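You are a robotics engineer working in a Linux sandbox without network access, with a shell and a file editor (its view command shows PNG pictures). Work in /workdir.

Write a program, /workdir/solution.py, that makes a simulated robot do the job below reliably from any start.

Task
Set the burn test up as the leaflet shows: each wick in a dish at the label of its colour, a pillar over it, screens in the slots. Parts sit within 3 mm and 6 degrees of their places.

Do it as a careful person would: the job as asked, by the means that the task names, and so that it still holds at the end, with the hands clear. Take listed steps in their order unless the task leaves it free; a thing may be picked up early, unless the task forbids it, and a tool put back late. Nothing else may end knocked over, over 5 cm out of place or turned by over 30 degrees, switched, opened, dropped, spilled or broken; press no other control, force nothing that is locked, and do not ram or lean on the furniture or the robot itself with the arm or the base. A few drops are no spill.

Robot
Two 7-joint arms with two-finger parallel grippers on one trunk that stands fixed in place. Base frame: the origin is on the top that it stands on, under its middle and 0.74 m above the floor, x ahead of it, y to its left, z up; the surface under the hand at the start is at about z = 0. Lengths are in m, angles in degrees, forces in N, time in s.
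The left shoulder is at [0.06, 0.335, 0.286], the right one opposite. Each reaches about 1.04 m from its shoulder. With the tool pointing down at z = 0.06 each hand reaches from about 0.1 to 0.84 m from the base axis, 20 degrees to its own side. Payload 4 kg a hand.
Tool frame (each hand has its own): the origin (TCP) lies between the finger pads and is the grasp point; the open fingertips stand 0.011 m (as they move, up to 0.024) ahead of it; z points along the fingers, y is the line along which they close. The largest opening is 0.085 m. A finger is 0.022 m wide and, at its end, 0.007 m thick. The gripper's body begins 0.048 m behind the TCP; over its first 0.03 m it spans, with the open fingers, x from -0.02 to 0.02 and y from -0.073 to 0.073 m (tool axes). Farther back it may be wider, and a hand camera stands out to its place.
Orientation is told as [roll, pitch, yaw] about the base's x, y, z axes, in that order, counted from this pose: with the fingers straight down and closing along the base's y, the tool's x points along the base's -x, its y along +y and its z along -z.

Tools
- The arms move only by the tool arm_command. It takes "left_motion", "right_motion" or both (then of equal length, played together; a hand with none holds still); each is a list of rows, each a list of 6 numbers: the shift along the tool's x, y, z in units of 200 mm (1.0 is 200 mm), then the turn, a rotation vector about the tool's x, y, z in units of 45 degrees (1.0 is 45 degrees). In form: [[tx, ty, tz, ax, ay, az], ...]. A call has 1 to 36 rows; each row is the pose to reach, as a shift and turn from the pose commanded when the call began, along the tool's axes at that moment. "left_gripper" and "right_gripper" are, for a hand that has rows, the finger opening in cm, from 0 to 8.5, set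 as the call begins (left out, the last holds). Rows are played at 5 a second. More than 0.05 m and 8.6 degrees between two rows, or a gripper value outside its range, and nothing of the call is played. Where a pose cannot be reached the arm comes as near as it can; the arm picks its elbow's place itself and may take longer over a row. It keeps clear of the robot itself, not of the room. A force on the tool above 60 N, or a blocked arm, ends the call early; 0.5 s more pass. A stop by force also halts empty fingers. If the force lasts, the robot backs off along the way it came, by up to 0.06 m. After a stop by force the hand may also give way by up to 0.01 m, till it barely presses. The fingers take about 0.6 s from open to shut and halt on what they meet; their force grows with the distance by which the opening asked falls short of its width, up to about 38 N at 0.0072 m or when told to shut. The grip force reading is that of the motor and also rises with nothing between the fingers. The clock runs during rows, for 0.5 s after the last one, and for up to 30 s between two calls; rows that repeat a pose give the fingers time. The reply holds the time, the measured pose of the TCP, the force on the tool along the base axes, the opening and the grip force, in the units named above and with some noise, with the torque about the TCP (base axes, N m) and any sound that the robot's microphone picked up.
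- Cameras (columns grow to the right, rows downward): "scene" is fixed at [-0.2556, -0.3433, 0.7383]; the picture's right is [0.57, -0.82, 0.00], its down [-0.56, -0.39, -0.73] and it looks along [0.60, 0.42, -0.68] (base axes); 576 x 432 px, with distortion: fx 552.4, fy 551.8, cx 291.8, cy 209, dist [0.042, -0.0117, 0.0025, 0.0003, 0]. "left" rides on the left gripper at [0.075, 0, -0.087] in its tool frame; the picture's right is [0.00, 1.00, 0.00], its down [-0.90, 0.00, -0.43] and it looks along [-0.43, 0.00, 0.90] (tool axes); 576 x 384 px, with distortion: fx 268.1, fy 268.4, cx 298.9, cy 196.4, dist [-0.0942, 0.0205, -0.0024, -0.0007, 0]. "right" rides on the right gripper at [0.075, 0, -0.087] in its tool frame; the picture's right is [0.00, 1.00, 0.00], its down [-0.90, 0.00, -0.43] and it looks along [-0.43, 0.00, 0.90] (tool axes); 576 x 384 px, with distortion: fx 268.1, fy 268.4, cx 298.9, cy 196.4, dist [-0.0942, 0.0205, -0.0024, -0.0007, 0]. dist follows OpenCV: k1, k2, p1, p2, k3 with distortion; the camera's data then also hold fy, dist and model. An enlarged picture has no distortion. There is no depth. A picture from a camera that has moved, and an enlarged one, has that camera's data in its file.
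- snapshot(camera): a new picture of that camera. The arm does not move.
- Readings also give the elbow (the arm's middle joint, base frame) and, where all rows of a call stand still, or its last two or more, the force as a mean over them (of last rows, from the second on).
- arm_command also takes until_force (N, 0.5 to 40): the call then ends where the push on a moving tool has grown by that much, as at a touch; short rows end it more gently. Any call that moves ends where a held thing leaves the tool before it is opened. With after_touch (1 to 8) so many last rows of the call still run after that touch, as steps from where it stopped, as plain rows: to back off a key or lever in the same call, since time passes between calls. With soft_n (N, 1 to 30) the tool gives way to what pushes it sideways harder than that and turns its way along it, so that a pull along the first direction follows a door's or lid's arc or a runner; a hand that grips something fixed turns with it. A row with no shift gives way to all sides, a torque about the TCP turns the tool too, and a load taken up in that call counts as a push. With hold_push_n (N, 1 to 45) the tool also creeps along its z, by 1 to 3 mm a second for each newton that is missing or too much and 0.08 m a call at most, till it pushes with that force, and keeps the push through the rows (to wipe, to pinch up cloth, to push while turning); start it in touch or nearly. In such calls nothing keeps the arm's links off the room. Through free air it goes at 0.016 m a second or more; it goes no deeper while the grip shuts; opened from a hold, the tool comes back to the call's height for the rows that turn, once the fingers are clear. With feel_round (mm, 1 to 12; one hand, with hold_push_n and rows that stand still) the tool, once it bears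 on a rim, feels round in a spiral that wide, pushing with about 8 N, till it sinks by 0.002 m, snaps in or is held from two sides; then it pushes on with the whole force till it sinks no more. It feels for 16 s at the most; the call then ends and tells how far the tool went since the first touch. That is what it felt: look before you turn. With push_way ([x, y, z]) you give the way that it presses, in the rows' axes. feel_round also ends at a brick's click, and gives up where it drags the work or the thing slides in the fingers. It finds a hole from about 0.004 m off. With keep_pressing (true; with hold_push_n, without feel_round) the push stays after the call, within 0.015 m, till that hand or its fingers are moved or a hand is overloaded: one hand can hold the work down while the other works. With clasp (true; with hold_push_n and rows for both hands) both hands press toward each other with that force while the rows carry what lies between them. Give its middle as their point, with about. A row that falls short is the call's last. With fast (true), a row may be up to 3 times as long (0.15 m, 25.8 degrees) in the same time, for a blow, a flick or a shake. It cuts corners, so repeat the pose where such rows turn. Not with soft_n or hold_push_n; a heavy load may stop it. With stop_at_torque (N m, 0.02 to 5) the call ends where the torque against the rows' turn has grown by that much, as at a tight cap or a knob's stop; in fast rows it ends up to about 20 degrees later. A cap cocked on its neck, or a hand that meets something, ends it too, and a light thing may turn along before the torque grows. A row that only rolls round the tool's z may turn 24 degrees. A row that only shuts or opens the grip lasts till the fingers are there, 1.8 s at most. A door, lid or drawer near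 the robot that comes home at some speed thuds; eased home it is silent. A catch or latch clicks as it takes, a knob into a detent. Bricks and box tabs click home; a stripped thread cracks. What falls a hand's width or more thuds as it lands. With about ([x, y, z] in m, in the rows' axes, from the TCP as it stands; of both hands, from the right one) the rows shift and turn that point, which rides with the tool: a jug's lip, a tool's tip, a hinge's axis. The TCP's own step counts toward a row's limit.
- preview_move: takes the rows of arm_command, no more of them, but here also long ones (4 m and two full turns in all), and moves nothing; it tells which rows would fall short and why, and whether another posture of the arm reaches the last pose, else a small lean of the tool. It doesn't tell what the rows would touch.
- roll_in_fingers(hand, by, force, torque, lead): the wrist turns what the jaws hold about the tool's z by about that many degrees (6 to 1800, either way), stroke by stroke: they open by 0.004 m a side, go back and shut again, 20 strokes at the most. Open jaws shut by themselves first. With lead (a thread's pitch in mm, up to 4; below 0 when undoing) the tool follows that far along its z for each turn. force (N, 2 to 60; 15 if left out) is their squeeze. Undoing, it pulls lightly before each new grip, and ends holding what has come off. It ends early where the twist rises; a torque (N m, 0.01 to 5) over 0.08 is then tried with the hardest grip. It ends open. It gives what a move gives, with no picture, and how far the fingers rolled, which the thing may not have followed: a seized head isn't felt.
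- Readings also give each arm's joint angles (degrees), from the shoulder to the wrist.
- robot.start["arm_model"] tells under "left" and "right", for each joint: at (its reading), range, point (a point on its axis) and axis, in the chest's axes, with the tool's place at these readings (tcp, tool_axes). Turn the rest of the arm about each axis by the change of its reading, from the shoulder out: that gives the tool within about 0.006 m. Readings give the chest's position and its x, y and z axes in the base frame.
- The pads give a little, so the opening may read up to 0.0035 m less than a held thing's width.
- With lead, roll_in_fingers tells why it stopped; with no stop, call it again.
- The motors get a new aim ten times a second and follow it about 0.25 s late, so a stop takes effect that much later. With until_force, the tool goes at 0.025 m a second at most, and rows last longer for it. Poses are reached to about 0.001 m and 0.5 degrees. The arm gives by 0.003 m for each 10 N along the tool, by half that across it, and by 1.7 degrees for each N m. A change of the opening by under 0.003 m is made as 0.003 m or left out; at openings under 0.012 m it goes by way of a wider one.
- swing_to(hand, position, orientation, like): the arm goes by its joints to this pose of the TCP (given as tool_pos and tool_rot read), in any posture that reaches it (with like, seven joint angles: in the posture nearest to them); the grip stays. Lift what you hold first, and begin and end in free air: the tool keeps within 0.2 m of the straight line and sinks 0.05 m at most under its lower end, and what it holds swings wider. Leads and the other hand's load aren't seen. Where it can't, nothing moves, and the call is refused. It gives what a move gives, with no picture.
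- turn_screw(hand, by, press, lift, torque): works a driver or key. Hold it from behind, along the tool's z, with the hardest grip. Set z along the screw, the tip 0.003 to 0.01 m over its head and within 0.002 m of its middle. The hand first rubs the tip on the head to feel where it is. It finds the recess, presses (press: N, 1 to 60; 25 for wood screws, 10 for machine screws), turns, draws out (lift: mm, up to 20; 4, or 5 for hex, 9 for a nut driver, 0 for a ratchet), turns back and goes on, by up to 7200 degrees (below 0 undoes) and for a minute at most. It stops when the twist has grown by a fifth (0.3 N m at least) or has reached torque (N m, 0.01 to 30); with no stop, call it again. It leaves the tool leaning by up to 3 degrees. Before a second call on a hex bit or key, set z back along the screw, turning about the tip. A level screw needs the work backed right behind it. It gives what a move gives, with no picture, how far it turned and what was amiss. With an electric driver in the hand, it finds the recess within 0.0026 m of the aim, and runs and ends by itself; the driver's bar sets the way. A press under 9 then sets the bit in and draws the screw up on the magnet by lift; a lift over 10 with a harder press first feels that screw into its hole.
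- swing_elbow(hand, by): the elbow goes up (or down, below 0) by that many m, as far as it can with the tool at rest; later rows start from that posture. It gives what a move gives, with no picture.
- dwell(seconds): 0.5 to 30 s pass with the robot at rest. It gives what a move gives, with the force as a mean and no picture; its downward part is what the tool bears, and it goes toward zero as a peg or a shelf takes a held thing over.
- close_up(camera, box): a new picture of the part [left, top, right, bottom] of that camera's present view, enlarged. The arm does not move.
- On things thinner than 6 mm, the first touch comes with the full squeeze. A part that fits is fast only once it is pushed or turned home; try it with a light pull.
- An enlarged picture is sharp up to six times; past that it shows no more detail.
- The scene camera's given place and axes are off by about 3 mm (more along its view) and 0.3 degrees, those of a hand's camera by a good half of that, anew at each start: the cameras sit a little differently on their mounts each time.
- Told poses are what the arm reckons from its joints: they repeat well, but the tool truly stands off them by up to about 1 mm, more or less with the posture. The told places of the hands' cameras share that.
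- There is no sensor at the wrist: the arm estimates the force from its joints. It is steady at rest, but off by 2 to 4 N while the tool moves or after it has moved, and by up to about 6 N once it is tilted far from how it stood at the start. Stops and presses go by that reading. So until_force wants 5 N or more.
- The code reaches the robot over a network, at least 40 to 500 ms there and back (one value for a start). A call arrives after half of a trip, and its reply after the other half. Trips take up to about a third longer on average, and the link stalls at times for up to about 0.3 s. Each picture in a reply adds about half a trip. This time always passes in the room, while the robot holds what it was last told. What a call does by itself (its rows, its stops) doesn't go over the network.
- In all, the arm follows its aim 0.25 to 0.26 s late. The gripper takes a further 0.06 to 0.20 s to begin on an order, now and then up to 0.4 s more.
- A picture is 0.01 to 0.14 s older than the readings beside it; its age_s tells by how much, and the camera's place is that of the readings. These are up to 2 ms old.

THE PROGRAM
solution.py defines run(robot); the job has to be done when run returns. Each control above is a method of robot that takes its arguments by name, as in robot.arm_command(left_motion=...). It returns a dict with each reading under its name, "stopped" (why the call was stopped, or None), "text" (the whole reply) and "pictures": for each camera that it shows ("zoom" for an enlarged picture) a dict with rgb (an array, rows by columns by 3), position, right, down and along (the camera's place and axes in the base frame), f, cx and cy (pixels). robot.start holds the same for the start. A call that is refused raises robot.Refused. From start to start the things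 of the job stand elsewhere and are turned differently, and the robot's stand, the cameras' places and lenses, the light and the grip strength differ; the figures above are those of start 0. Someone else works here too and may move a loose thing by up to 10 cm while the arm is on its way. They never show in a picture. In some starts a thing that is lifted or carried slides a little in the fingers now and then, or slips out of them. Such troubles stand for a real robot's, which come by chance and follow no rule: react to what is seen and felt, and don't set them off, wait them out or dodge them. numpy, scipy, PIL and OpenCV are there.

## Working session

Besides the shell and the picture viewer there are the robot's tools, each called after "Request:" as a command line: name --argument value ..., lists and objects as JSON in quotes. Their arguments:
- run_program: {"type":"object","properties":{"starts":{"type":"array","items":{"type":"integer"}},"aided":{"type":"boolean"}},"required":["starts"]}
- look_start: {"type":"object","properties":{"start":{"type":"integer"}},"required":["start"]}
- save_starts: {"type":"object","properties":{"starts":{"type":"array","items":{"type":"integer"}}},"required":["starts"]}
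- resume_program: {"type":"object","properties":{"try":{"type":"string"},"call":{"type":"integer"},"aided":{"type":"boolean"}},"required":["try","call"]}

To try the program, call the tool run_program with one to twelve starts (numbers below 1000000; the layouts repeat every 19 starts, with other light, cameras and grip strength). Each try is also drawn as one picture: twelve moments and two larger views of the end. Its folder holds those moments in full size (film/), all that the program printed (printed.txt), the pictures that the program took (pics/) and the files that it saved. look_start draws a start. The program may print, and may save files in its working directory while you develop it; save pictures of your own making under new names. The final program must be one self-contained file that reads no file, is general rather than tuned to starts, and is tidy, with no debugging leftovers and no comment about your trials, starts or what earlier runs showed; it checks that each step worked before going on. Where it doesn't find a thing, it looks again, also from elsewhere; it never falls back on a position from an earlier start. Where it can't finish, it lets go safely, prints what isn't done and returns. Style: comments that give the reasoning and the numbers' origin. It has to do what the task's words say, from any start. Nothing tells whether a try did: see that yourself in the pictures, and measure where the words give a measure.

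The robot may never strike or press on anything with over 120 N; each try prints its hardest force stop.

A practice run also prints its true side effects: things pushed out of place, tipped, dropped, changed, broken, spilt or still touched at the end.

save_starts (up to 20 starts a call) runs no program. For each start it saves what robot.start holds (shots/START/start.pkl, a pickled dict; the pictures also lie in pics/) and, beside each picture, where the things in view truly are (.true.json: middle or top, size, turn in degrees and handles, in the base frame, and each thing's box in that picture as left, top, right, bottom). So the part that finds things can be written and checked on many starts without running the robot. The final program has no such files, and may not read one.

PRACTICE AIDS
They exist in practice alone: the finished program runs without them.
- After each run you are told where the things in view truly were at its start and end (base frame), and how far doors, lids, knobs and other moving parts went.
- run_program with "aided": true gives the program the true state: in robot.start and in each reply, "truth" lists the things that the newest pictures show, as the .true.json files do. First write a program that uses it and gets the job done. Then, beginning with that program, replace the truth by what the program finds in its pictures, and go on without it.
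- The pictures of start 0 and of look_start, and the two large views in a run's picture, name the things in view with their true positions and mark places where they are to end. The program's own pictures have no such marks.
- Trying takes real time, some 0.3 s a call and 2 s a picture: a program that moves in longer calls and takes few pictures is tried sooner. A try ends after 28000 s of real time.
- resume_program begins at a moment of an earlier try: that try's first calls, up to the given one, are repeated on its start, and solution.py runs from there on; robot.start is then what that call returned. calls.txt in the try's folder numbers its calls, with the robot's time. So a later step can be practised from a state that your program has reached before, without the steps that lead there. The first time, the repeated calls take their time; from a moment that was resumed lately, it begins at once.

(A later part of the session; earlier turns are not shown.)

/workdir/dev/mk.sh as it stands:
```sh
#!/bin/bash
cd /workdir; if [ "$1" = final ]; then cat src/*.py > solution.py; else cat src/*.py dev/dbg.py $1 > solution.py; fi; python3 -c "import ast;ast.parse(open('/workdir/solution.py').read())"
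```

```bash
cd /workdir; cat src/f_plan.py
```

```text
# ---------------------------------------------------------------------------------------------
# Planning how a part gets to its place
# ---------------------------------------------------------------------------------------------
@dataclass
class Grip:
    """Openings: to go round the part, to hold it, and the part's width. lowest is the height of the
    pads' lowest corner over the part's foot, for a standing and for a lying part."""
    wide: float
    shut: float
    width: float
    lowest: tuple

    @property
    def boxes(self):
        return hand_boxes(self.width, self.wide)


# 7 mm to each side leaves room for errors; 4 mm under the width squeezes with about 20 N. The pads
# stay 1.5 mm over the slab with a dish and 6 mm over the dish with a pillar. A wick or a screen is
# held by its top 25 to 30 mm; a lying wick nearer to its tab, where the stem is clear of the ground.
GRIPS = {"dish": Grip(68 * MM, 50 * MM, 54 * MM, (10.5 * MM, 10.5 * MM)),
         "wick": Grip(18 * MM, 0, 2.7 * MM, (44 * MM, 23 * MM)),
         "pillar": Grip(52 * MM, 34 * MM, 38 * MM, (26 * MM, 19 * MM)),
         "screen": Grip(18 * MM, 0, 3 * MM, (65 * MM, 65 * MM))}
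# A fallen screen is taken by its long edges, a little below its middle: its top stays free.
EDGE_GRIP = Grip(OPEN, 70 * MM, 80 * MM, (25 * MM, 25 * MM))
# Across the edge of a board a wick's stem may lie too low for the pads, but its tab stands clear.
TAB_GRIP = Grip(18 * MM, 0, 1.2 * MM, (0, 0))
HOVER = 50 * MM  # this far back along the tool, the camera has the part in the middle of its picture
WITHDRAWN = 120 * MM  # this far back, a level hand rises clear of one that has taken over its screen
SWING_HEIGHTS = (0.16, 0.22, 0.28, 0.34)  # the lowest clears all parts, the highest the leaflet too
FLOOR = 1 * MM  # kept under the fingertips
# Kept round each box of the hand (pads, finger backs, knuckles, links, twice; the body) and the arm.
BOX_MARGINS, LINK_MARGIN = np.array([0.5, 0.5, 2, 3] * 2 + [6] * len(BODY_BOXES)) * MM, 12 * MM
BOX_GRID = np.array(list(itertools.product((0, 0.5, 1), repeat=3)))
TIPS = [0, 1, 4, 5]


def grip_of(part):
    return EDGE_GRIP if part.fallen else TAB_GRIP if part.by_tab else GRIPS[part.kind]


def lies(pose):
    """Whether a part lies flat. A wick that has toppled in its dish leans on the rim at 70 degrees."""
    return tilt_of(pose) > 80


def backed(tool, distance=HOVER):
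    return shifted(tool, -distance * tool[:3, 2])


def raised(tool, height):
    return shifted(tool, UP * max(height - tool[2, 3], 0))


def spun(part):
    """The poses that look the same, as the part is round or, a screen, alike on both sides and at
    both ends. Those of a round part begin with one that has its y level."""
    if part.kind == "screen":
        end_for_end = [part.pose @ pose_of(UP * HEIGHT["screen"], about("x", 180))] if part.fallen else []
        return [pose @ pose_of(turn=about("z", spin)) for pose in [part.pose, *end_for_end] for spin in (0, 180)]
    first = np.degrees(np.arctan2(part.pose[2, 1], part.pose[2, 0]))
    return [part.pose @ pose_of(turn=about("z", spin)) for spin in first + np.arange(0, 360, 15)]


def corner_first(target, depth, inset=4 * MM, lean=12):
    """A screen that leans in its plane, with its corner on the camera's side that deep in the slot
    and that far from where it ends up. At 12 degrees the other corner is 17 mm higher."""
    corner = np.array([-HALF["screen"], 0, 0])
    shift = [inset, 0, SLAB_TOP - SEATED["screen"] - depth]
    return target @ pose_of(corner + shift, about("y", -lean)) @ pose_of(-corner)


def poised(kind, target):
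    """A part 5 mm over the first thing that it has to pass on its way to the target."""
    if kind == "screen":
        return corner_first(target, -5 * MM)
    return shifted(target, (ENTRY[kind] + 5 * MM - SEATED[kind]) * UP)


def hand_boxes(shut, wide):
    return np.concatenate([finger_boxes(shut, wide), BODY_BOXES])


def box_points(boxes):
    return boxes[:, :1] + BOX_GRID * np.diff(boxes, axis=1)


def box_distances(boxes, points):
    outside = np.maximum(np.maximum(boxes[:, :1] - points, points - boxes[:, 1:]), 0)
    return np.linalg.norm(outside, axis=2)


def grasp_of(room, part, pose, lean):
    """The tool's pose in the frame of the part, spun to that pose, or None.
    The fingers close along the part's y, or level across a fallen screen. The tool leans by lean
    about that line, and the part's axis runs through the end of the pads."""
    grip, up = grip_of(part), pose[2, :3]
    tip, turn = tip_of(grip.width), TOOL_DOWN @ about("y", -lean)
    if part.fallen:
        turn = about("z", 90) @ turn
        turn = least_turn(turn[:, 1], turn[:, 1] - (turn[:, 1] @ up) * up) @ turn
    elif part.by_tab:
        turn = turn @ about("z", 90)
    # Leaning by over 60 degrees, or with one finger above the other, the hand would be in the table.
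    rise = up - (up @ turn[:, 1]) * turn[:, 1]
    if angle_between(turn[:, 2], -up) > 60 or np.linalg.norm(rise) < 0.9:
        return None
    if part.by_tab:
        # The fingers close along the stem and end 5 mm from it, halfway to the tab's rim. If they
        # slant, they shift toward their upper side, which keeps their lower corner off the ground.
        aside = PAD_HALF * (up @ turn[:, 0]) * turn[:, 0]
        return pose_of(aside - (tip + 5 * MM) * turn[:, 2], turn) if abs(lean) == 90 else None
    square_end = grip.lowest[int(lies(pose))] + PAD_HALF * (abs(turn[2, 0]) + abs(turn[2, 2]))
    if tilt_of(pose) > 135:  # it stands on its head
        square_end = HEIGHT[part.kind] - square_end
    grasp = pose_of(square_end * UP - (tip - PAD_HALF) * turn[:, 2], turn)
    lines = np.arange(0, HEIGHT[part.kind], 0.5 * MM)[None, :, None] * UP
    if part.fallen:
        lines = lines + np.array([-1, 1])[:, None, None] * [HALF["screen"], 0, 0]
        grasp = shifted(grasp, -up * HALF["screen"] * abs(up[0]))  # down to its lower edge
    # Where the ground is in the way, the tool rises in the plane of the pads.
    pads = box_points(grip.boxes[TIPS])
    grasp = shifted(grasp, rise / (rise @ rise) * max(FLOOR - room.clearance(place(pose @ grasp, pads)).min(), 0))
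    # A grip on under 6 mm of the part's length would be a hinge. What is seen up to 1.5 mm beyond
    # fingertips on the ground is still in reach. But pads that get less than 2.5 mm past the middle
    # of a stem or an edge only hold it if their ends lie along it and both are equally low.
    across, _, ahead = np.moveaxis(place(inverse(grasp), lines), -1, 0)
    held = (np.abs(across) < PAD_HALF) & (ahead < tip + 1.5 * MM) & (ahead > tip - 38 * MM)
    square = abs(lean) == 90 and abs(up @ turn[:, 1]) < 0.1
    firm = held.sum(axis=1).min() * 0.5 * MM >= 6 * MM and (square or tip - ahead[held].min() > 2.5 * MM)
    return grasp if firm else None


def lean_cost(lean):
    return (lean / 60) ** 2 + abs(lean) / 120


@dataclass
class Plan:
    """source and target are the part's poses, spun so that the same grasp fits both."""
    arm: Arm
    part: Part
    goal: Part
    lean: float
    source: np.ndarray
    target: np.ndarray
    grasp: np.ndarray
    cost: float
    carry: list = None
    onward: "Plan" = None  # of the other hand, if it takes the part over at the target

    @property
    def grip(self):
        return grip_of(self.part)


class Space:
    """The room with all that stands in it, as one arm has to mind it. other holds the spheres of the other arm."""

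    def __init__(self, room, arm, other, parts):
        self.room, self.arm, self.parts = room, arm, parts
        self.things = np.vstack([POST, other, *map(spheres_of, parts)])
        self.near_hand = np.vstack([self.things, arm.column()])

    def spare(self, tool, joints, boxes):
        """The least clearance of hand and arm beyond their margins."""
        to_room = self.room.clearance(place(tool, box_points(boxes))).min(axis=1) - BOX_MARGINS
        # Fingertips are meant to come close to the ground.
        to_room[TIPS] = np.where(to_room[TIPS] > 0, 1, to_room[TIPS])
        local = place(inverse(tool), self.near_hand[:, :3])
        near = gap_between(local, -0.08 * UP) < 0.16 + self.near_hand[:, 3]
        to_things = (box_distances(boxes, local[near]) - self.near_hand[near, 3]).min(axis=1, initial=1) - BOX_MARGINS
        links = self.arm.links(joints)[:, :3]
        to_links = min(self.room.clearance(links).min(), least_gap(links, self.things))
        return min(to_room.min(), to_things.min(), to_links - LINK_R - LINK_MARGIN)

    def load_spare(self, kind, pose):
        """The least clearance of a carried part."""
        points = place(pose, HULLS[kind])
        return min(self.room.clearance(points).min(), least_gap(points, self.near_hand))

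    def cost(self, tool, boxes):
        """How awkward a pose is: a tight fit weighs most, then joints near their ends, then lean."""
        joints = self.arm.posture(tool)
        spare = -1 if joints is None else self.spare(tool, joints, boxes)
        if spare < 0:
            return np.inf
        strain = np.sum(((2 * joints - JOINT_LOW - JOINT_HIGH) / (JOINT_HIGH - JOINT_LOW)) ** 6)
        return (4 * max(1 - spare / (12 * MM), 0) ** 2 + strain + (abs(joints[2]) + 0.2 * abs(joints[6])) / 180
                + lean_cost(angle_between(tool[:3, 2], -UP)))

    def trace(self, joints, goals, boxes):
        """The joints after rows through these poses, or None if there is no free way to their end."""
        if joints is None:
            return None
        for pose in split(self.arm.forward(joints)[0], goals, 0.015, 8):
            joints = self.arm.toward(joints, pose)
            if not self.arm.allows(joints) or self.spare(pose, joints, boxes) < 0:
                return None
        return joints

    def carry(self, plan, height):
        """Poses that lift the part to that height and take it, level, over its target, or None.
        They follow an even turn of all joints, which keeps them inside their ranges."""
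        def levelled(tool):
            return shifted(tool, UP * (height - place(tool @ inverse(plan.grasp), HULLS[plan.part.kind])[:, 2].min()))

        ends = [self.arm.posture(levelled(pose @ plan.grasp)) for pose in (plan.source, plan.target)]
        if any(joints is None for joints in ends):
            return None
        count = int(np.abs(ends[1] - ends[0]).max() / 4) + 2
        poses = [levelled(self.arm.forward(joints)[0]) for joints in np.linspace(*ends, count)]
        # 16 mm allows for a part that has slid down or turned a little in the fingers.
        way = split(poses[0] @ inverse(plan.grasp), poses @ inverse(plan.grasp), 10 * MM, 6)
        free = all(self.load_spare(plan.part.kind, pose) > 16 * MM for pose in reversed(way))
        return poses if free else None

    def route(self, goal):
        """How the open hand gets to a pose: it rises to start, swings to end with the joints like,
        and comes down. Returns these three for the lowest way that is free, or None."""
        arm, boxes, shares = self.arm, hand_boxes(OPEN, OPEN), np.linspace(0, 1, 21)[1:]
        for first, second in sorted(itertools.product(SWING_HEIGHTS, repeat=2), key=sum):
            start, end = raised(arm.aim, first), raised(goal, second)
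            like, risen = arm.posture(end), arm.joints
            if like is None or self.trace(like, [goal], boxes) is None:
                continue
            for pose in split(arm.tool, [start], 0.03, 10):
                risen = arm.toward(risen, pose)
            # A swing turns all joints evenly, unless the tool would then sink by over 0.05 m or stray by
            # over 0.2 m. Near or past those limits its way is not known, so both ends have to be high.
            postures = risen + shares[:, None] * (like - risen)
            tools = np.array([arm.forward(joints)[0] for joints in postures])
            straight = np.linspace(start[:3, 3], end[:3, 3], 21)
            lower_end, astray = straight[:, 2].min(), cdist(tools[:, :3, 3], straight).min(axis=1).max()
            if lower_end < SWING_HEIGHTS[-2] - MM and (tools[:, 2, 3].min() < lower_end - 0.04 or astray > 0.18):
                continue
            # The turn is only roughly even: midway it gets 15 mm more room.
            if all(self.spare(tool, joints, boxes) > 60 * MM * share * (1 - share)
                   for tool, joints, share in zip(tools, postures, shares)):
                return start, end, like
        return None

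    def rehearse(self, plan):
        """Whether the whole move is free; it takes the lowest way, as what slips then falls least."""
        kind, pick, put = plan.part.kind, plan.source @ plan.grasp, plan.target @ plan.grasp
        boxes, opened = plan.grip.boxes, hand_boxes(plan.grip.wide, OPEN)
        first = self.arm.posture(raised(backed(pick), SWING_HEIGHTS[0]))
        holding = self.trace(self.trace(first, [backed(pick)], opened), [pick], boxes)
        heights = np.array([45, 60, 80, 105, 130, 160, 200]) * MM
        if kind == "pillar" and plan.part.middle[2] > SLAB_TOP + HALF[kind]:  # it may hide a wick
            heights = heights[heights > ENTRY[kind]]
        for height in heights if holding is not None else []:
            plan.carry = self.carry(plan, height)
            if plan.carry:
                way = [*plan.carry, poised(kind, plan.target) @ plan.grasp, put, backed(put)]
                let_go = self.trace(holding, way, boxes)
                if self.trace(let_go, [raised(backed(put), SWING_HEIGHTS[0])], opened) is not None:
                    return self.route(backed(pick)) is not None
        return False


def best_plan(spaces, parts, goals):
    """The least awkward way to take one of the parts to a goal of its colour, or None.
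    spaces(part) gives each arm's Space without that part."""
    def least_cost(option):
        part, lean = option
        at_goal = min(lean_cost(abs(lean) - tilt_of(goal.pose)) for goal in goals)
        return lean_cost(abs(lean) - tilt_of(part.pose)) + at_goal

    def cheapest(options):
        return sorted(options, key=lambda option: option[0])[:3]

    best, best_cost = None, np.inf
    for part, lean in sorted(itertools.product(parts, range(-170, 181, 10)), key=least_cost):
        # Joints and clearances always add 0.3 or more to what the lean costs.
        if least_cost((part, lean)) + 0.3 >= best_cost:
            break
        # Leaning the other way, the shut fingers would hide a thin part's foot from the camera.
        if lean < 0 and part.kind in ("wick", "screen") and not (part.fallen or lies(goals[0].pose)):
            continue
        # At these leans the camera sees a pillar's foot too close beside its top to tell the rims apart.
        if lean in (-20, -30) and part.kind == "pillar":
            continue
        boxes = grip_of(part).boxes
        for space in spaces(part):
            # One failure may be chance. After two from the same spot, that hand tries another grip.
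            if sum(abs(tried - lean) <= 10 and gap_between(spot, part.middle) < 30 * MM
                   for tried, spot in space.arm.failed_grips) >= 2:
                continue
            grasps = [(source, grasp_of(space.room, part, source, lean)) for source in spun(part)]
            picks = cheapest((space.cost(source @ grasp, boxes), source, grasp)
                             for source, grasp in grasps if grasp is not None)
            if not picks or picks[0][0] + 0.3 >= best_cost:
                continue
            puts = cheapest((space.cost(target @ picks[0][2], boxes), goal, target)
                            for goal in goals if goal.colour == part.colour for target in spun(goal))
            for (pick_cost, source, grasp), (put_cost, goal, target) in itertools.product(picks, puts):
                plan = Plan(space.arm, part, goal, lean, source, target, grasp, pick_cost + put_cost)
                if plan.cost < best_cost and space.rehearse(plan):
                    best, best_cost = plan, plan.cost
    return best


def free_spots(space):
    """Up to seven points with the most free ground round them."""
    heights = space.room.heights
    cells = cell_point(*np.indices(PLAN_SHAPE), heights)
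    taken = (heights > BOARD_TOP) | (space.room.clearance(cells + 5 * MM * UP) < 0)
    taken[cell_of(space.near_hand[space.near_hand[:, 2] < 0.15])] = True
    flat = ~grown(heights != ndimage.maximum_filter(heights, 3), 50 * MM)
    # An arm can turn a part well from 0.2 to 0.43 m off its column; the survey is sure up to 0.5 m to the side.
    folded = np.abs(cells[..., :2])
    reach = gap_between(folded, np.abs(space.arm.model_points[0, :2]))
    handy = flat & (reach > 0.2) & (reach < 0.43) & (cells[..., 0] > 0.15) & (folded[..., 1] < 0.5)
    free = ndimage.distance_transform_edt(~taken) * CELL * handy
    for _ in range(7):
        spot = cells[np.unravel_index(np.argmax(free), PLAN_SHAPE)]
        if free.max() < 50 * MM:
            return
        free[gap_between(cells, spot) < 0.12] = 0
        yield spot


def stations(space, part):
    """For each free spot, the poses in which a round part could be put by there, upright or lying."""
    slope = LYING_WICK_SLOPE if part.kind == "wick" else 0
    axes = [UP, *unit(about("z", np.arange(0, 360, 45))[:, :, 0] - slope * UP)]
    for spot in free_spots(space):
        poses = [posed(part.kind, spot, axis).pose for axis in axes]
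        poses = [shifted(pose, UP * (spot[2] - place(pose, HULLS[part.kind])[:, 2].min())) for pose in poses]
        yield [space.room.rested(Part(part.kind, pose, part.colour)) for pose in poses]


def just_over(station):
    """The goal for a station: 1 mm higher, so that fingers which reach down to the ground at the
    source have room there too. The last bit is felt."""
    return Part(station.kind, shifted(station.pose, MM * UP), station.colour)


def roundabout_plan(spaces, part, goals):
    """A first move to a station from which the part can go to a goal, at once or else by way of a
    second station; or None."""
    if not best_plan(spaces, [part], [part]):
        return None  # it can't even be lifted
    around = spaces(part)
    spots = list(stations(around[0], part))
    handy = []
    for _ in range(2):
        for choices in spots:
            onward = [best_plan(lambda _: around, [station], goals) for station in choices if station not in handy]
            pairs = [(best_plan(spaces, [part], [just_over(second.part)]), second) for second in onward if second]
            whole = [(first, second) for first, second in pairs if first]
            if whole:
                return min(whole, key=lambda pair: pair[0].cost + pair[1].cost)[0]
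            handy += [second.part for _, second in pairs]
        if not handy:
            break
        goals = [just_over(station) for station in handy]
    return None


def relay_plan(spaces, part, goals):
    """Held upright by its edges, a fallen screen has the hand level, and there is no room for that
    at the slab. So one hand holds it up over free ground and the other takes it over by its faces."""
    around = spaces(part)
    for height, spot, (giver, taker) in itertools.product((0.06, 0.13), free_spots(around[0]), (around, around[::-1])):
        choices = [Part(part.kind, pose_of(spot + height * UP, about("z", heading))) for heading in range(0, 180, 30)]
        first = best_plan(lambda _: [giver], [part], choices)
        second = first and best_plan(lambda _: [taker], [first.goal], goals)
        if second:
            holding = first.target @ first.grasp
            beside = Space(taker.room, taker.arm, giver.arm.spheres(holding), taker.parts)
            withdraws = giver.cost(backed(holding, WITHDRAWN), EDGE_GRIP.boxes) < np.inf
            if withdraws and beside.route(second.source @ second.grasp):
                first.onward = second
                return first
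    return None


def aside_plan(spaces, part):
    """A move to any station, or None."""
    plans = (best_plan(spaces, [part], list(map(just_over, choices))) for choices in stations(spaces(part)[0], part))
    return next(filter(None, plans), None)


def next_plan(spaces, parts, goals):
    """A lying part needs more room at its place, so it goes before its neighbours if it can."""
    relays = (relay_plan(spaces, part, goals) for part in parts if part.fallen)
    plan = next(filter(None, relays), None)
    for lying in (True, False):
        group = [part for part in parts if lies(part.pose) == lying and not part.fallen]
        detours = (roundabout_plan(spaces, part, goals) for part in group if part.kind != "screen")
        plan = plan or best_plan(spaces, group, goals) or next(filter(None, detours), None)
    return plan
```

```bash
cd /workdir; dev/mk.sh; cat runs/042_start194/printed.txt | head -40
```

```text
Trouble: the fingers missed the dish
Trouble: the left arm was stopped: stopped in row 14 (left hand): the held thing left the tool; the commanded pose is now the measured one
Trouble: the fingers missed the blue wick
Trouble: the fingers missed the blue wick
Trouble: there is no free way to move a wick
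Trouble: the fingers missed the blue wick
Trouble: there is no free way to move a wick
Trouble: there is no free way to move a wick
Trouble: there is no free way to move a wick
Trouble: there is no free way to move a wick
Trouble: there is no free way to move a wick
Trouble: there is no free way to move a wick
Trouble: there is no free way to move a wick
Trouble: there is no free way to move a wick
Not done: blue wick, pillar, pillar, pillar, screen, screen
```

Request:
resume_program --try "042_start194" --call 181

```text
start 194: the program ran to its end; ended at 1182 s after 425 calls; force stops 0; side effects: none; picture: runs/043_start194/film.png
truly, at the start (base frame, m): burn test slab middle [0.247, 0.166, 0.012], turned -161.0 degrees; drip dish middle [0.125, 0.419, 0.017], turned -170.0 degrees; test pillar middle [0.071, -0.081, 0.026], turned 30.0 degrees; drip dish middle [0.213, 0.368, 0.019], turned 121.0 degrees; green test wick middle [0.196, 0.491, 0.043], turned -176.0 degrees; test pillar middle [0.16, -0.14, 0.035], turned -90.0 degrees; drip dish middle [0.359, 0.32, 0.017], turned -136.0 degrees; blue test wick middle [0.364, 0.542, 0.005], turned 28.0 degrees; test pillar middle [0.218, -0.095, 0.035], turned -90.0 degrees; draught screen middle [0.284, -0.095, 0.057], turned -90.0 degrees; draught screen middle [0.349, -0.095, 0.057], turned -90.0 degrees; burn test leaflet middle [0.522, 0.17, 0.133], turned -89.0 degrees; green t-shirt middle [0.244, -0.343, 0.036], its own corners (two of the hem, then the upper outer ends) [[0.164, -0.34, 0.003], [0.24, -0.321, 0.002], [0.262, -0.443, 0.001], [0.185, -0.272, 0.003]], the middle of its top edge [0.338, -0.396, 0.002], 18% lying open; screen board middle [0.25, -0.095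, 0.014], turned -90.0 degrees; dish board middle [0.253, 0.412, 0.005], turned -91.0 degrees
truly, at the end (base frame, m): burn test slab middle [0.247, 0.166, 0.012], turned -161.0 degrees; drip dish middle [0.25, 0.159, 0.025], turned 45.0 degrees; red test wick middle [0.346, 0.192, 0.053], turned 76.0 degrees; test pillar middle [0.251, 0.16, 0.048], turned 79.0 degrees; drip dish middle [0.345, 0.191, 0.025], turned 154.0 degrees; green test wick middle [0.251, 0.159, 0.053], turned 98.0 degrees; test pillar middle [0.345, 0.192, 0.048], turned -41.0 degrees; drip dish middle [0.155, 0.127, 0.025], turned -158.0 degrees; blue test wick middle [0.155, 0.127, 0.053], turned -12.0 degrees; test pillar middle [0.155, 0.127, 0.048], turned -26.0 degrees; draught screen middle [0.294, 0.178, 0.056], turned -71.0 degrees; draught screen middle [0.199, 0.146, 0.056], turned -71.0 degrees; green t-shirt middle [0.244, -0.343, 0.036], its own corners (two of the hem, then the upper outer ends) [[0.164, -0.34, 0.003], [0.24, -0.321, 0.002], [0.262, -0.443, 0.001], [0.185, -0.272, 0.003]], the middle of its top edge [0.338, -0.396, 0.002], 18% lying open; burn test leaflet middle [0.522, 0.17, 0.133], turned -89.0 degrees; dish board middle [0.253, 0.412, 0.005], turned -91.0 degrees; screen board middle [0.25, -0.095, 0.014], turned -90.0 degrees
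538 Trouble: the fingers missed the blue wick
782 Trouble: the left arm was stopped: stopped in row 4 (left hand): the held thing left the tool; the commanded pose is now the measured one
1182 The burn test is set up.
```

```bash
cd /workdir; cut -c1-220 runs/043_start194/log.txt | head -120
```

```text
 393.8    swing#2 l [440. 480. 320.] dq 2
 406.7    swing#17 r [ 440. -160.  320.] dq 1
 431.6    swing#31 l [247.3 166.9 160. ] dq 1
 436.4    swing#33 l [247.3 166.9 160. ] dq 3
 441.3    swing#35 l [247.3 166.9 160. ] dq 5
 445.6    swing#37 l [330. 520. 360.] dq 9
 448.2    swing#38 r [247.3 166.9 160. ] dq 2
 453.0    swing#40 r [247.3 166.9 160. ] dq 1
 456.7    swing#42 r [247.3 166.9 160. ] dq 1
 456.7 GATHER [('dish', [156.0, 127.0, 24.0], 0), ('dish', [345.0, 191.0, 24.0], 0), ('dish', [250.0, 159.0, 24.0], 0), ('green wick', [197.0, 492.0, 43.0], 0), ('red wick', [136.0, 506.0, 34.0], 0), ('blue wick', [349.0
 456.7 INSPECT ['dish', 'dish', 'dish']
 486.8    swing#44 r [ 360. -300.  360.] dq 11
 495.5    swing#45 l [250.  159.3 160. ] dq 5
 500.7    swing#50 l [250.  159.3 160. ] dq 2
 505.9    swing#55 l [250.  159.3 160. ] dq 0
 505.9   slab v18 0.86 n877 [ 0.1 -0.   0.1] 0.00deg
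 505.9   fit v19 dish 0.72 moved [0.4 0.  0.1] 0.5deg  CHECK n3
 505.9   fit v20 dish 0.74 moved [ 0.1  0.1 -0.2] 0.3deg  CHECK n3
 505.9   fit v21 dish 0.75 moved [ 0.1  0.3 -0.2] 0.3deg  CHECK n3
 505.9 SURVEY [('green wick', [197.0, 492.0, 43.0], 0), ('red wick', [136.0, 506.0, 34.0], 0), ('blue wick', [349.0, 486.0, 11.0], 103), ('pillar', [71.0, -81.0, 26.0], 0), ('pillar', [161.0, -140.0, 35.0], 0), ('pillar'
 505.9 PLAN blue wick left lean -90 tilt 103 cost 0.7 [349.  486.5  11.2] -> [290.  382.   16.3] STATION
 521.8    swing#60 l [357.  498.6 160. ] dq 1
 522.9    mv#61 l [356.7 498.7  84.5] e [-0.3  0.1 -0.1] 0.3deg F [ 0.6  0.3 -0.4] gap 85.1 q [-34  32   1 112  -8  48 -16] 
 522.9   fit v30 blue wick 0.89 moved [ 0.   0.1 -0.3] 0.4deg 
 524.3    mv#63 l [356.7 498.8  84.8] e [-0.1  0.4  0.2] 0.3deg F [ 0.5 -0.6 -0.9] gap 18.0 q [-33  32   1 113  -8  48 -16] 
 526.8    mv#64 l [350.5 489.6  37.6] e [-0.1  0.5 -0.3] 0.3deg F [ 0.2 -1.3 -0.1] gap 18.0 q [-33  37   1 116  -9  39 -15] 
 529.7    mv#65 l [350.6 489.7  34.7] e [-0.   0.6  8.4] 0.3deg F [-0.4 -1.3  0.3] gap 18.0 q [-33  38   1 116  -9  38 -15] TOUCH
 530.4    mv#66 l [350.4 488.8  35.1] e [-0.2 -0.3  0. ] 0.4deg F [ 0.5 -1.6 -0.1] gap 18.0 q [-32  38   1 116  -9  38 -16] 
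 532.4    mv#67 l [350.4 489.1  36. ] e [-0.2  0.   0.9] 0.4deg F [ 1.8 -0.7  1.3] gap 0.0 q [-33  37   1 116  -9  38 -16] 
 534.1    mv#68 l [350.5 489.2  35. ] e [-0.1  0.1 -0.1] 0.4deg F [ 1.4 -1.5 -0.6] gap 18.0 q [-33  38   1 116  -9  38 -15] 
 535.5    mv#69 l [357.4 498.2  84.1] e [ 0.6 -0.2  0.3] 0.4deg F [ 1.3 -1.8 -1. ] gap 18.0 q [-32  32   2 113  -8  48 -16] 
 537.5    mv#70 l [357.4 498.3  83.8] e [ 0.6 -0.1 -0. ] 0.4deg F [ 1.3 -1.7 -1.1] gap 85.1 q [-32  32   2 113  -8  48 -16] 
 537.5 PRINT Trouble: the fingers missed the blue wick
 540.7    swing#72 l [440. 480. 320.] dq 1
 557.3    swing#87 r [ 440. -160.  320.] dq 1
 568.5 GATHER [('green wick', [196.0, 492.0, 42.0], 0), ('red wick', [135.0, 506.0, 34.0], 0), ('blue wick', [349.0, 487.0, 12.0], 103), ('pillar', [71.0, -81.0, 26.0], 0), ('pillar', [161.0, -140.0, 35.0], 0), ('pillar'
 568.5 INSPECT ['dish', 'dish', 'dish']
 600.7    swing#101 l [250.  159.3 160. ] dq 2
 605.9    swing#106 l [250.  159.3 160. ] dq 5
 611.1    swing#111 l [250.  159.3 160. ] dq 4
 611.1   slab v43 0.85 n878 [ 0.2 -0.1  0.3] 0.00deg
 611.1   fit v44 dish 0.70 moved [ 0.3 -0.   0.1] 0.8deg  CHECK n3
 611.1   fit v45 dish 0.71 moved [0.3 0.1 0.2] 0.6deg  CHECK n3
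 611.1   fit v46 dish 0.70 moved [0.5 0.4 0.1] 0.6deg  CHECK n3
 611.1 SURVEY [('green wick', [196.0, 492.0, 42.0], 0), ('red wick', [135.0, 506.0, 34.0], 0), ('blue wick', [349.0, 487.0, 12.0], 103), ('pillar', [71.0, -81.0, 26.0], 0), ('pillar', [161.0, -140.0, 35.0], 0), ('pillar'
 611.1 PLAN blue wick left lean 90 tilt 103 cost 1.1 [349.3 486.9  11.5] -> [290.  382.   16.3] STATION
 635.0    swing#116 l [341.5 473.  160. ] dq 1
 636.0    mv#117 l [341.1 472.6  95.1] e [-0.4 -0.4 -0.8] 0.3deg F [ 1.  -1.3  0.5] gap 85.1 q [ -32   28    2  118   -9   46 -110] 
 636.0   fit v55 blue wick 0.93 moved [0.1 0.4 0.3] 0.3deg 
 637.3    mv#119 l [342.  473.2  95.7] e [ 0.3 -0.2 -0.6] 0.2deg F [ 0.7 -0.3  0.9] gap 17.6 q [ -32   28    2  118   -9   46 -110] 
 639.9    mv#120 l [336.2 463.6  46.8] e [-0.1 -0.2 -0.7] 0.1deg F [ 2.2  0.2 -1.2] gap 17.6 q [ -32   34    0  122  -10   36 -110] 
 641.6    mv#121 l [336.4 463.7  47.6] e [ 0.1 -0.1  0.1] 0.2deg F [2.7 0.3 0.5] gap 1.3 q [ -32   34    0  122  -10   36 -110] 
 647.4    mv#122 l [274.  408.8  82.6] e [ 0.1  0.1 -0.1] 0.3deg F [ 0.3 -0.3 -1.7] gap 1.3 q [-39  29 -25 128  15  43 -43] 
 648.2    mv#123 l [273.1 408.5  59.9] e [-0.6 -0.2  0.2] 0.2deg F [ 0.4 -0.7 -0.6] gap 1.3 q [-37  32 -22 130  17  39 -45] 
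 650.7    mv#124 l [274.2 408.5  47.6] e [ 0.5 -0.2  2.2] 0.3deg F [ 1.4 -0.4  4.4] gap 1.3 q [-36  34 -21 130  18  36 -46] 
 650.7   lower -> -0.0
 652.9    mv#125 l [274.2 408.4  47.5] e [ 0.5 -0.3  2.1] 0.2deg F [ 1.4 -0.1 -1.4] gap 18.0 q [-36  34 -21 130  18  36 -46] 
 654.3    mv#126 l [287.2 413.4  93.4] e [ 0.  -0.1  0.1] 0.3deg F [ 0.4 -0.5 -1.4] gap 18.0 q [-39  28 -24 125  14  46 -41] 
 656.2    mv#127 l [287.3 413.5  93.2] e [ 0.1 -0.  -0.1] 0.2deg F [ 0.5 -0.4 -1.8] gap 85.1 q [-39  28 -24 125  14  47 -41] 
 656.2   fit v56 blue wick 0.83 moved [ 1.2  2.3 -0.5] 1.8deg 
 656.2 PLAN blue wick right lean 60 tilt 97 cost 2.7 [291.2 384.3  15.3] -> [155.2 127.4  53. ] 
 658.4    mv#129 l [287.3 413.5 160.4] e [ 0.1 -0.   0.4] 0.3deg F [ 2.1 -1.1 -3.1] gap 85.1 q [-42  19 -27 121   8  59 -36] 
 662.8    swing#130 l [330. 520. 360.] dq 7
 668.4    swing#131 r [320.1 353.6 160. ] dq 0
 669.6    mv#132 r [319.8 354.1  76.3] e [-0.3  0.5  0.7] 0.1deg F [-0.6 -1.3  0.7] gap 85.1 q [ 54  66   0  49 -41  64  97] 
 669.6   fit v57 blue wick 0.74 moved [-0.6 -0.4  0.3] 0.0deg 
 671.0    mv#134 r [319.7 353.6  75.3] e [ 0.2  0.4 -0.3] 0.1deg F [-0.4 -1.9  0.5] gap 17.6 q [ 54  66   0  49 -41  63  97] 
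 673.5    mv#135 r [298.2 375.4  37.4] e [-0.6  0.1 -0.4] 0.1deg F [ 0.3 -1.6  1.1] gap 18.0 q [ 57  70  -1  47 -41  60  96] 
 676.1    mv#136 r [298.5 375.6  35.2] e [-0.3  0.3  3.3] 0.2deg F [-1.7 -3.7  6.3] gap 18.0 q [ 57  71  -1  46 -41  60  97] 
 676.8    mv#137 r [298.4 375.6  35.2] e [-0.4  0.3 -0.4] 0.1deg F [-1.1 -1.4  2.8] gap 18.0 q [ 57  71  -1  46 -41  60  96] 
 678.6    mv#138 r [298.5 375.5  35.3] e [-0.3  0.2 -0.3] 0.2deg F [-1.1 -1.2  1.7] gap 2.3 q [ 57  71  -1  46 -41  60  96] 
 686.4    mv#139 r [174.9 117.4 103. ] e [ 0.2 -0.4 -0.2] 0.4deg F [-0.7  0.8  1.1] gap 2.3 q [ 52  54  14  99 -65  82 -22] 
 686.4   fit v58 blue wick 0.84 moved [ 0.  -0.1 -1.2] 1.4deg  HELD
 686.4   slab v58 0.83 n122 [-1.1  0.6  0.4] 0.05deg
 688.0    mv#141 r [173.3 118.1  83.6] e [-0.1  0.2 -0.2] 0.4deg F [1.4 0.1 0.3] gap 2.3 q [ 51  57  13  99 -66  81 -20] 
 688.0   fit v59 blue wick 0.79 moved [-0.  -0.   0.1] 0.1deg  HELD
 688.0   slab v59 0.87 n81 [-1.   0.2  0.3] 0.04deg
 688.9    mv#143 r [173.2 118.   83.9] e [-0.4  0.5  0.3] 0.4deg F [1.6 0.5 0.3] gap 2.3 q [ 51  57  13  99 -66  81 -20] 
 692.6    mv#144 r [174.  117.6  61.6] e [0.4 0.1 1.2] 0.5deg F [1.6 0.4 6.1] gap 2.3 q [ 50  60  12  98 -67  80 -18] 
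 692.6   lower -> -1.0
 694.4    mv#145 r [174.2 117.7  60.5] e [0.6 0.2 0.1] 0.0deg F [-0.6  0.1  2.5] gap 18.0 q [ 50  60  12  98 -66  80 -18] 
 695.8    mv#146 r [213.7  97.8  84.5] e [ 0.6 -0.3  0.3] 0.0deg F [-1.7 -0.2 -1.5] gap 18.0 q [ 47  58  15  95 -62  85 -20] 
 697.7    mv#147 r [213.6  97.9  84.2] e [ 0.5 -0.2  0. ] 0.0deg F [-1.6  0.1 -1.8] gap 85.1 q [ 47  58  15  95 -62  85 -20] 
 697.7 INSPECT ['blue wick']
 698.9    mv#148 r [213.1  97.9 160.3] e [ 0.  -0.2  0.3] 0.2deg F [ 2.2  1.5 -0.5] gap 85.1 q [ 48  50  16  95 -60  90 -27] 
 702.8    swing#149 r [155.2 127.4 160. ] dq 1
 707.7    swing#152 r [155.2 127.4 160. ] dq 0
 711.4    swing#155 r [155.2 127.4 160. ] dq 2
 711.4   slab v60 0.86 n707 [-0.2  0.1 -0. ] 0.00deg
 711.4   fit v61 blue wick 0.77 moved [-0.5  0.2 -0.1] 0.2deg  CHECK n3
 711.4 PLAN green wick left lean 20 tilt 0 cost 0.8 [196.5 491.5  42.5] -> [250.  159.3  53. ] 
 719.2    swing#158 r [ 360. -300.  360.] dq 16
 721.6    swing#159 l [211.8 506.8 160. ] dq 1
 722.4    mv#160 l [212.1 506.8 125.3] e [ 0.3  0.  -0.5] 0.1deg F [ 1.  -1.1 -1.7] gap 85.1 q [-47  22   2 123   1  55   3] 
 722.4   fit v66 green wick 0.90 moved [-0.4 -1.  -0.3] 0.6deg 
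 723.7    mv#162 l [211.8 506.5 124.9] e [-0.1  0.1 -0.3] 0.2deg F [ 0.3 -0.1 -1.2] gap 18.4 q [-47  23   2 123   1  55   3] 
 726.3    mv#163 l [199.1 494.2  77.9] e [-0.4  0.3 -0.5] 0.2deg F [-0.9 -0.1 -1.5] gap 18.4 q [-47  28   2 128   0  44   3] 
 728.0    mv#164 l [199.4 494.2  78.7] e [-0.1  0.3  0.3] 0.1deg F [-0.9  0.5 -0.8] gap 2.3 q [-47  28   2 128   0  44   3] 
 734.2    mv#165 l [253.3 156.  130.2] e [-0.1 -0.3 -0.1] 0.1deg F [ 0.6  0.6 -3.3] gap 2.3 q [ 19  28 -31 117  13  59 -16] 
 734.2   fit v67 green wick 0.88 moved [ 0.   0.3 -0.4] 0.2deg  HELD
 734.2   slab v67 0.88 n285 [-0.3 -0.1 -0.1] 0.00deg
 735.8    mv#167 l [252.6 156.2 110.2] e [-0.9 -0.2  0.1] 0.2deg F [ 2.4  0.  -2. ] gap 2.3 q [ 20  30 -30 118  14  56 -17] 
 735.8   fit v68 green wick 0.83 moved [-0.1  0.1 -0.2] 0.2deg  HELD
 735.8   slab v68 0.90 n253 [-0.2  0.2  0. ] 0.01deg
 736.6    mv#169 l [253.8 156.9 110.3] e [ 0.1  0.4 -0.2] 0.3deg F [ 2.4  0.1 -1.5] gap 2.3 q [ 20  30 -30 118  15  56 -17] 
 740.4    mv#170 l [253.9 156.4  88.8] e [ 0.2 -0.1  1.2] 0.3deg F [1.4 1.1 1.1] gap 2.3 q [ 21  33 -28 119  16  52 -19] 
 740.4   lower -> -0.7
 742.6    mv#171 l [253.8 156.3  88.8] e [ 0.1 -0.2  1.2] 0.3deg F [ 1.3  1.2 -2.6] gap 18.0 q [ 21  33 -28 119  16  52 -19] 
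 744.0    mv#172 l [267.1 145.  134.8] e [ 0.4 -0.1  0.3] 0.4deg F [ 2.2  0.  -3.4] gap 18.0 q [ 20  29 -30 114  13  62 -16] 
 745.9    mv#173 l [266.8 145.  134.5] e [ 0.1 -0.1 -0. ] 0.3deg F [ 1.5 -0.4 -2.7] gap 85.1 q [ 20  29 -30 113  13  62 -16] 
 745.9 INSPECT ['green wick']
 746.7    mv#174 l [266.9 145.1 160.2] e [0.2 0.  0.2] 0.2deg F [ 0.5 -0.6 -4.3] gap 85.1 q [ 19  26 -31 112  11  66 -14] 
 752.9    swing#175 l [250.  159.3 160. ] dq 3
 757.9    swing#178 l [250.  159.3 160. ] dq 1
 762.8    swing#181 l [250.  159.3 160. ] dq 5
 762.8   slab v69 0.88 n878 [ 0.1 -0.   0.1] 0.03deg
 762.8   fit v70 green wick 0.86 moved [ 0.8 -0.5  0.5] 0.3deg  CHECK n3
 762.8 PLAN red wick left lean 20 tilt 0 cost 0.9 [134.9 505.9  34. ] -> [344.8 191.1  53. ] 
 768.7    swing#184 l [145.7 524.5 160. ] dq 2
 769.6    mv#185 l [145.4 523.9 116.4] e [-0.3 -0.6 -0.9] 0.4deg F [ 0.6 -0.9  0.8] gap 85.1 q [-62  22   3 127   1  51   4] 
```

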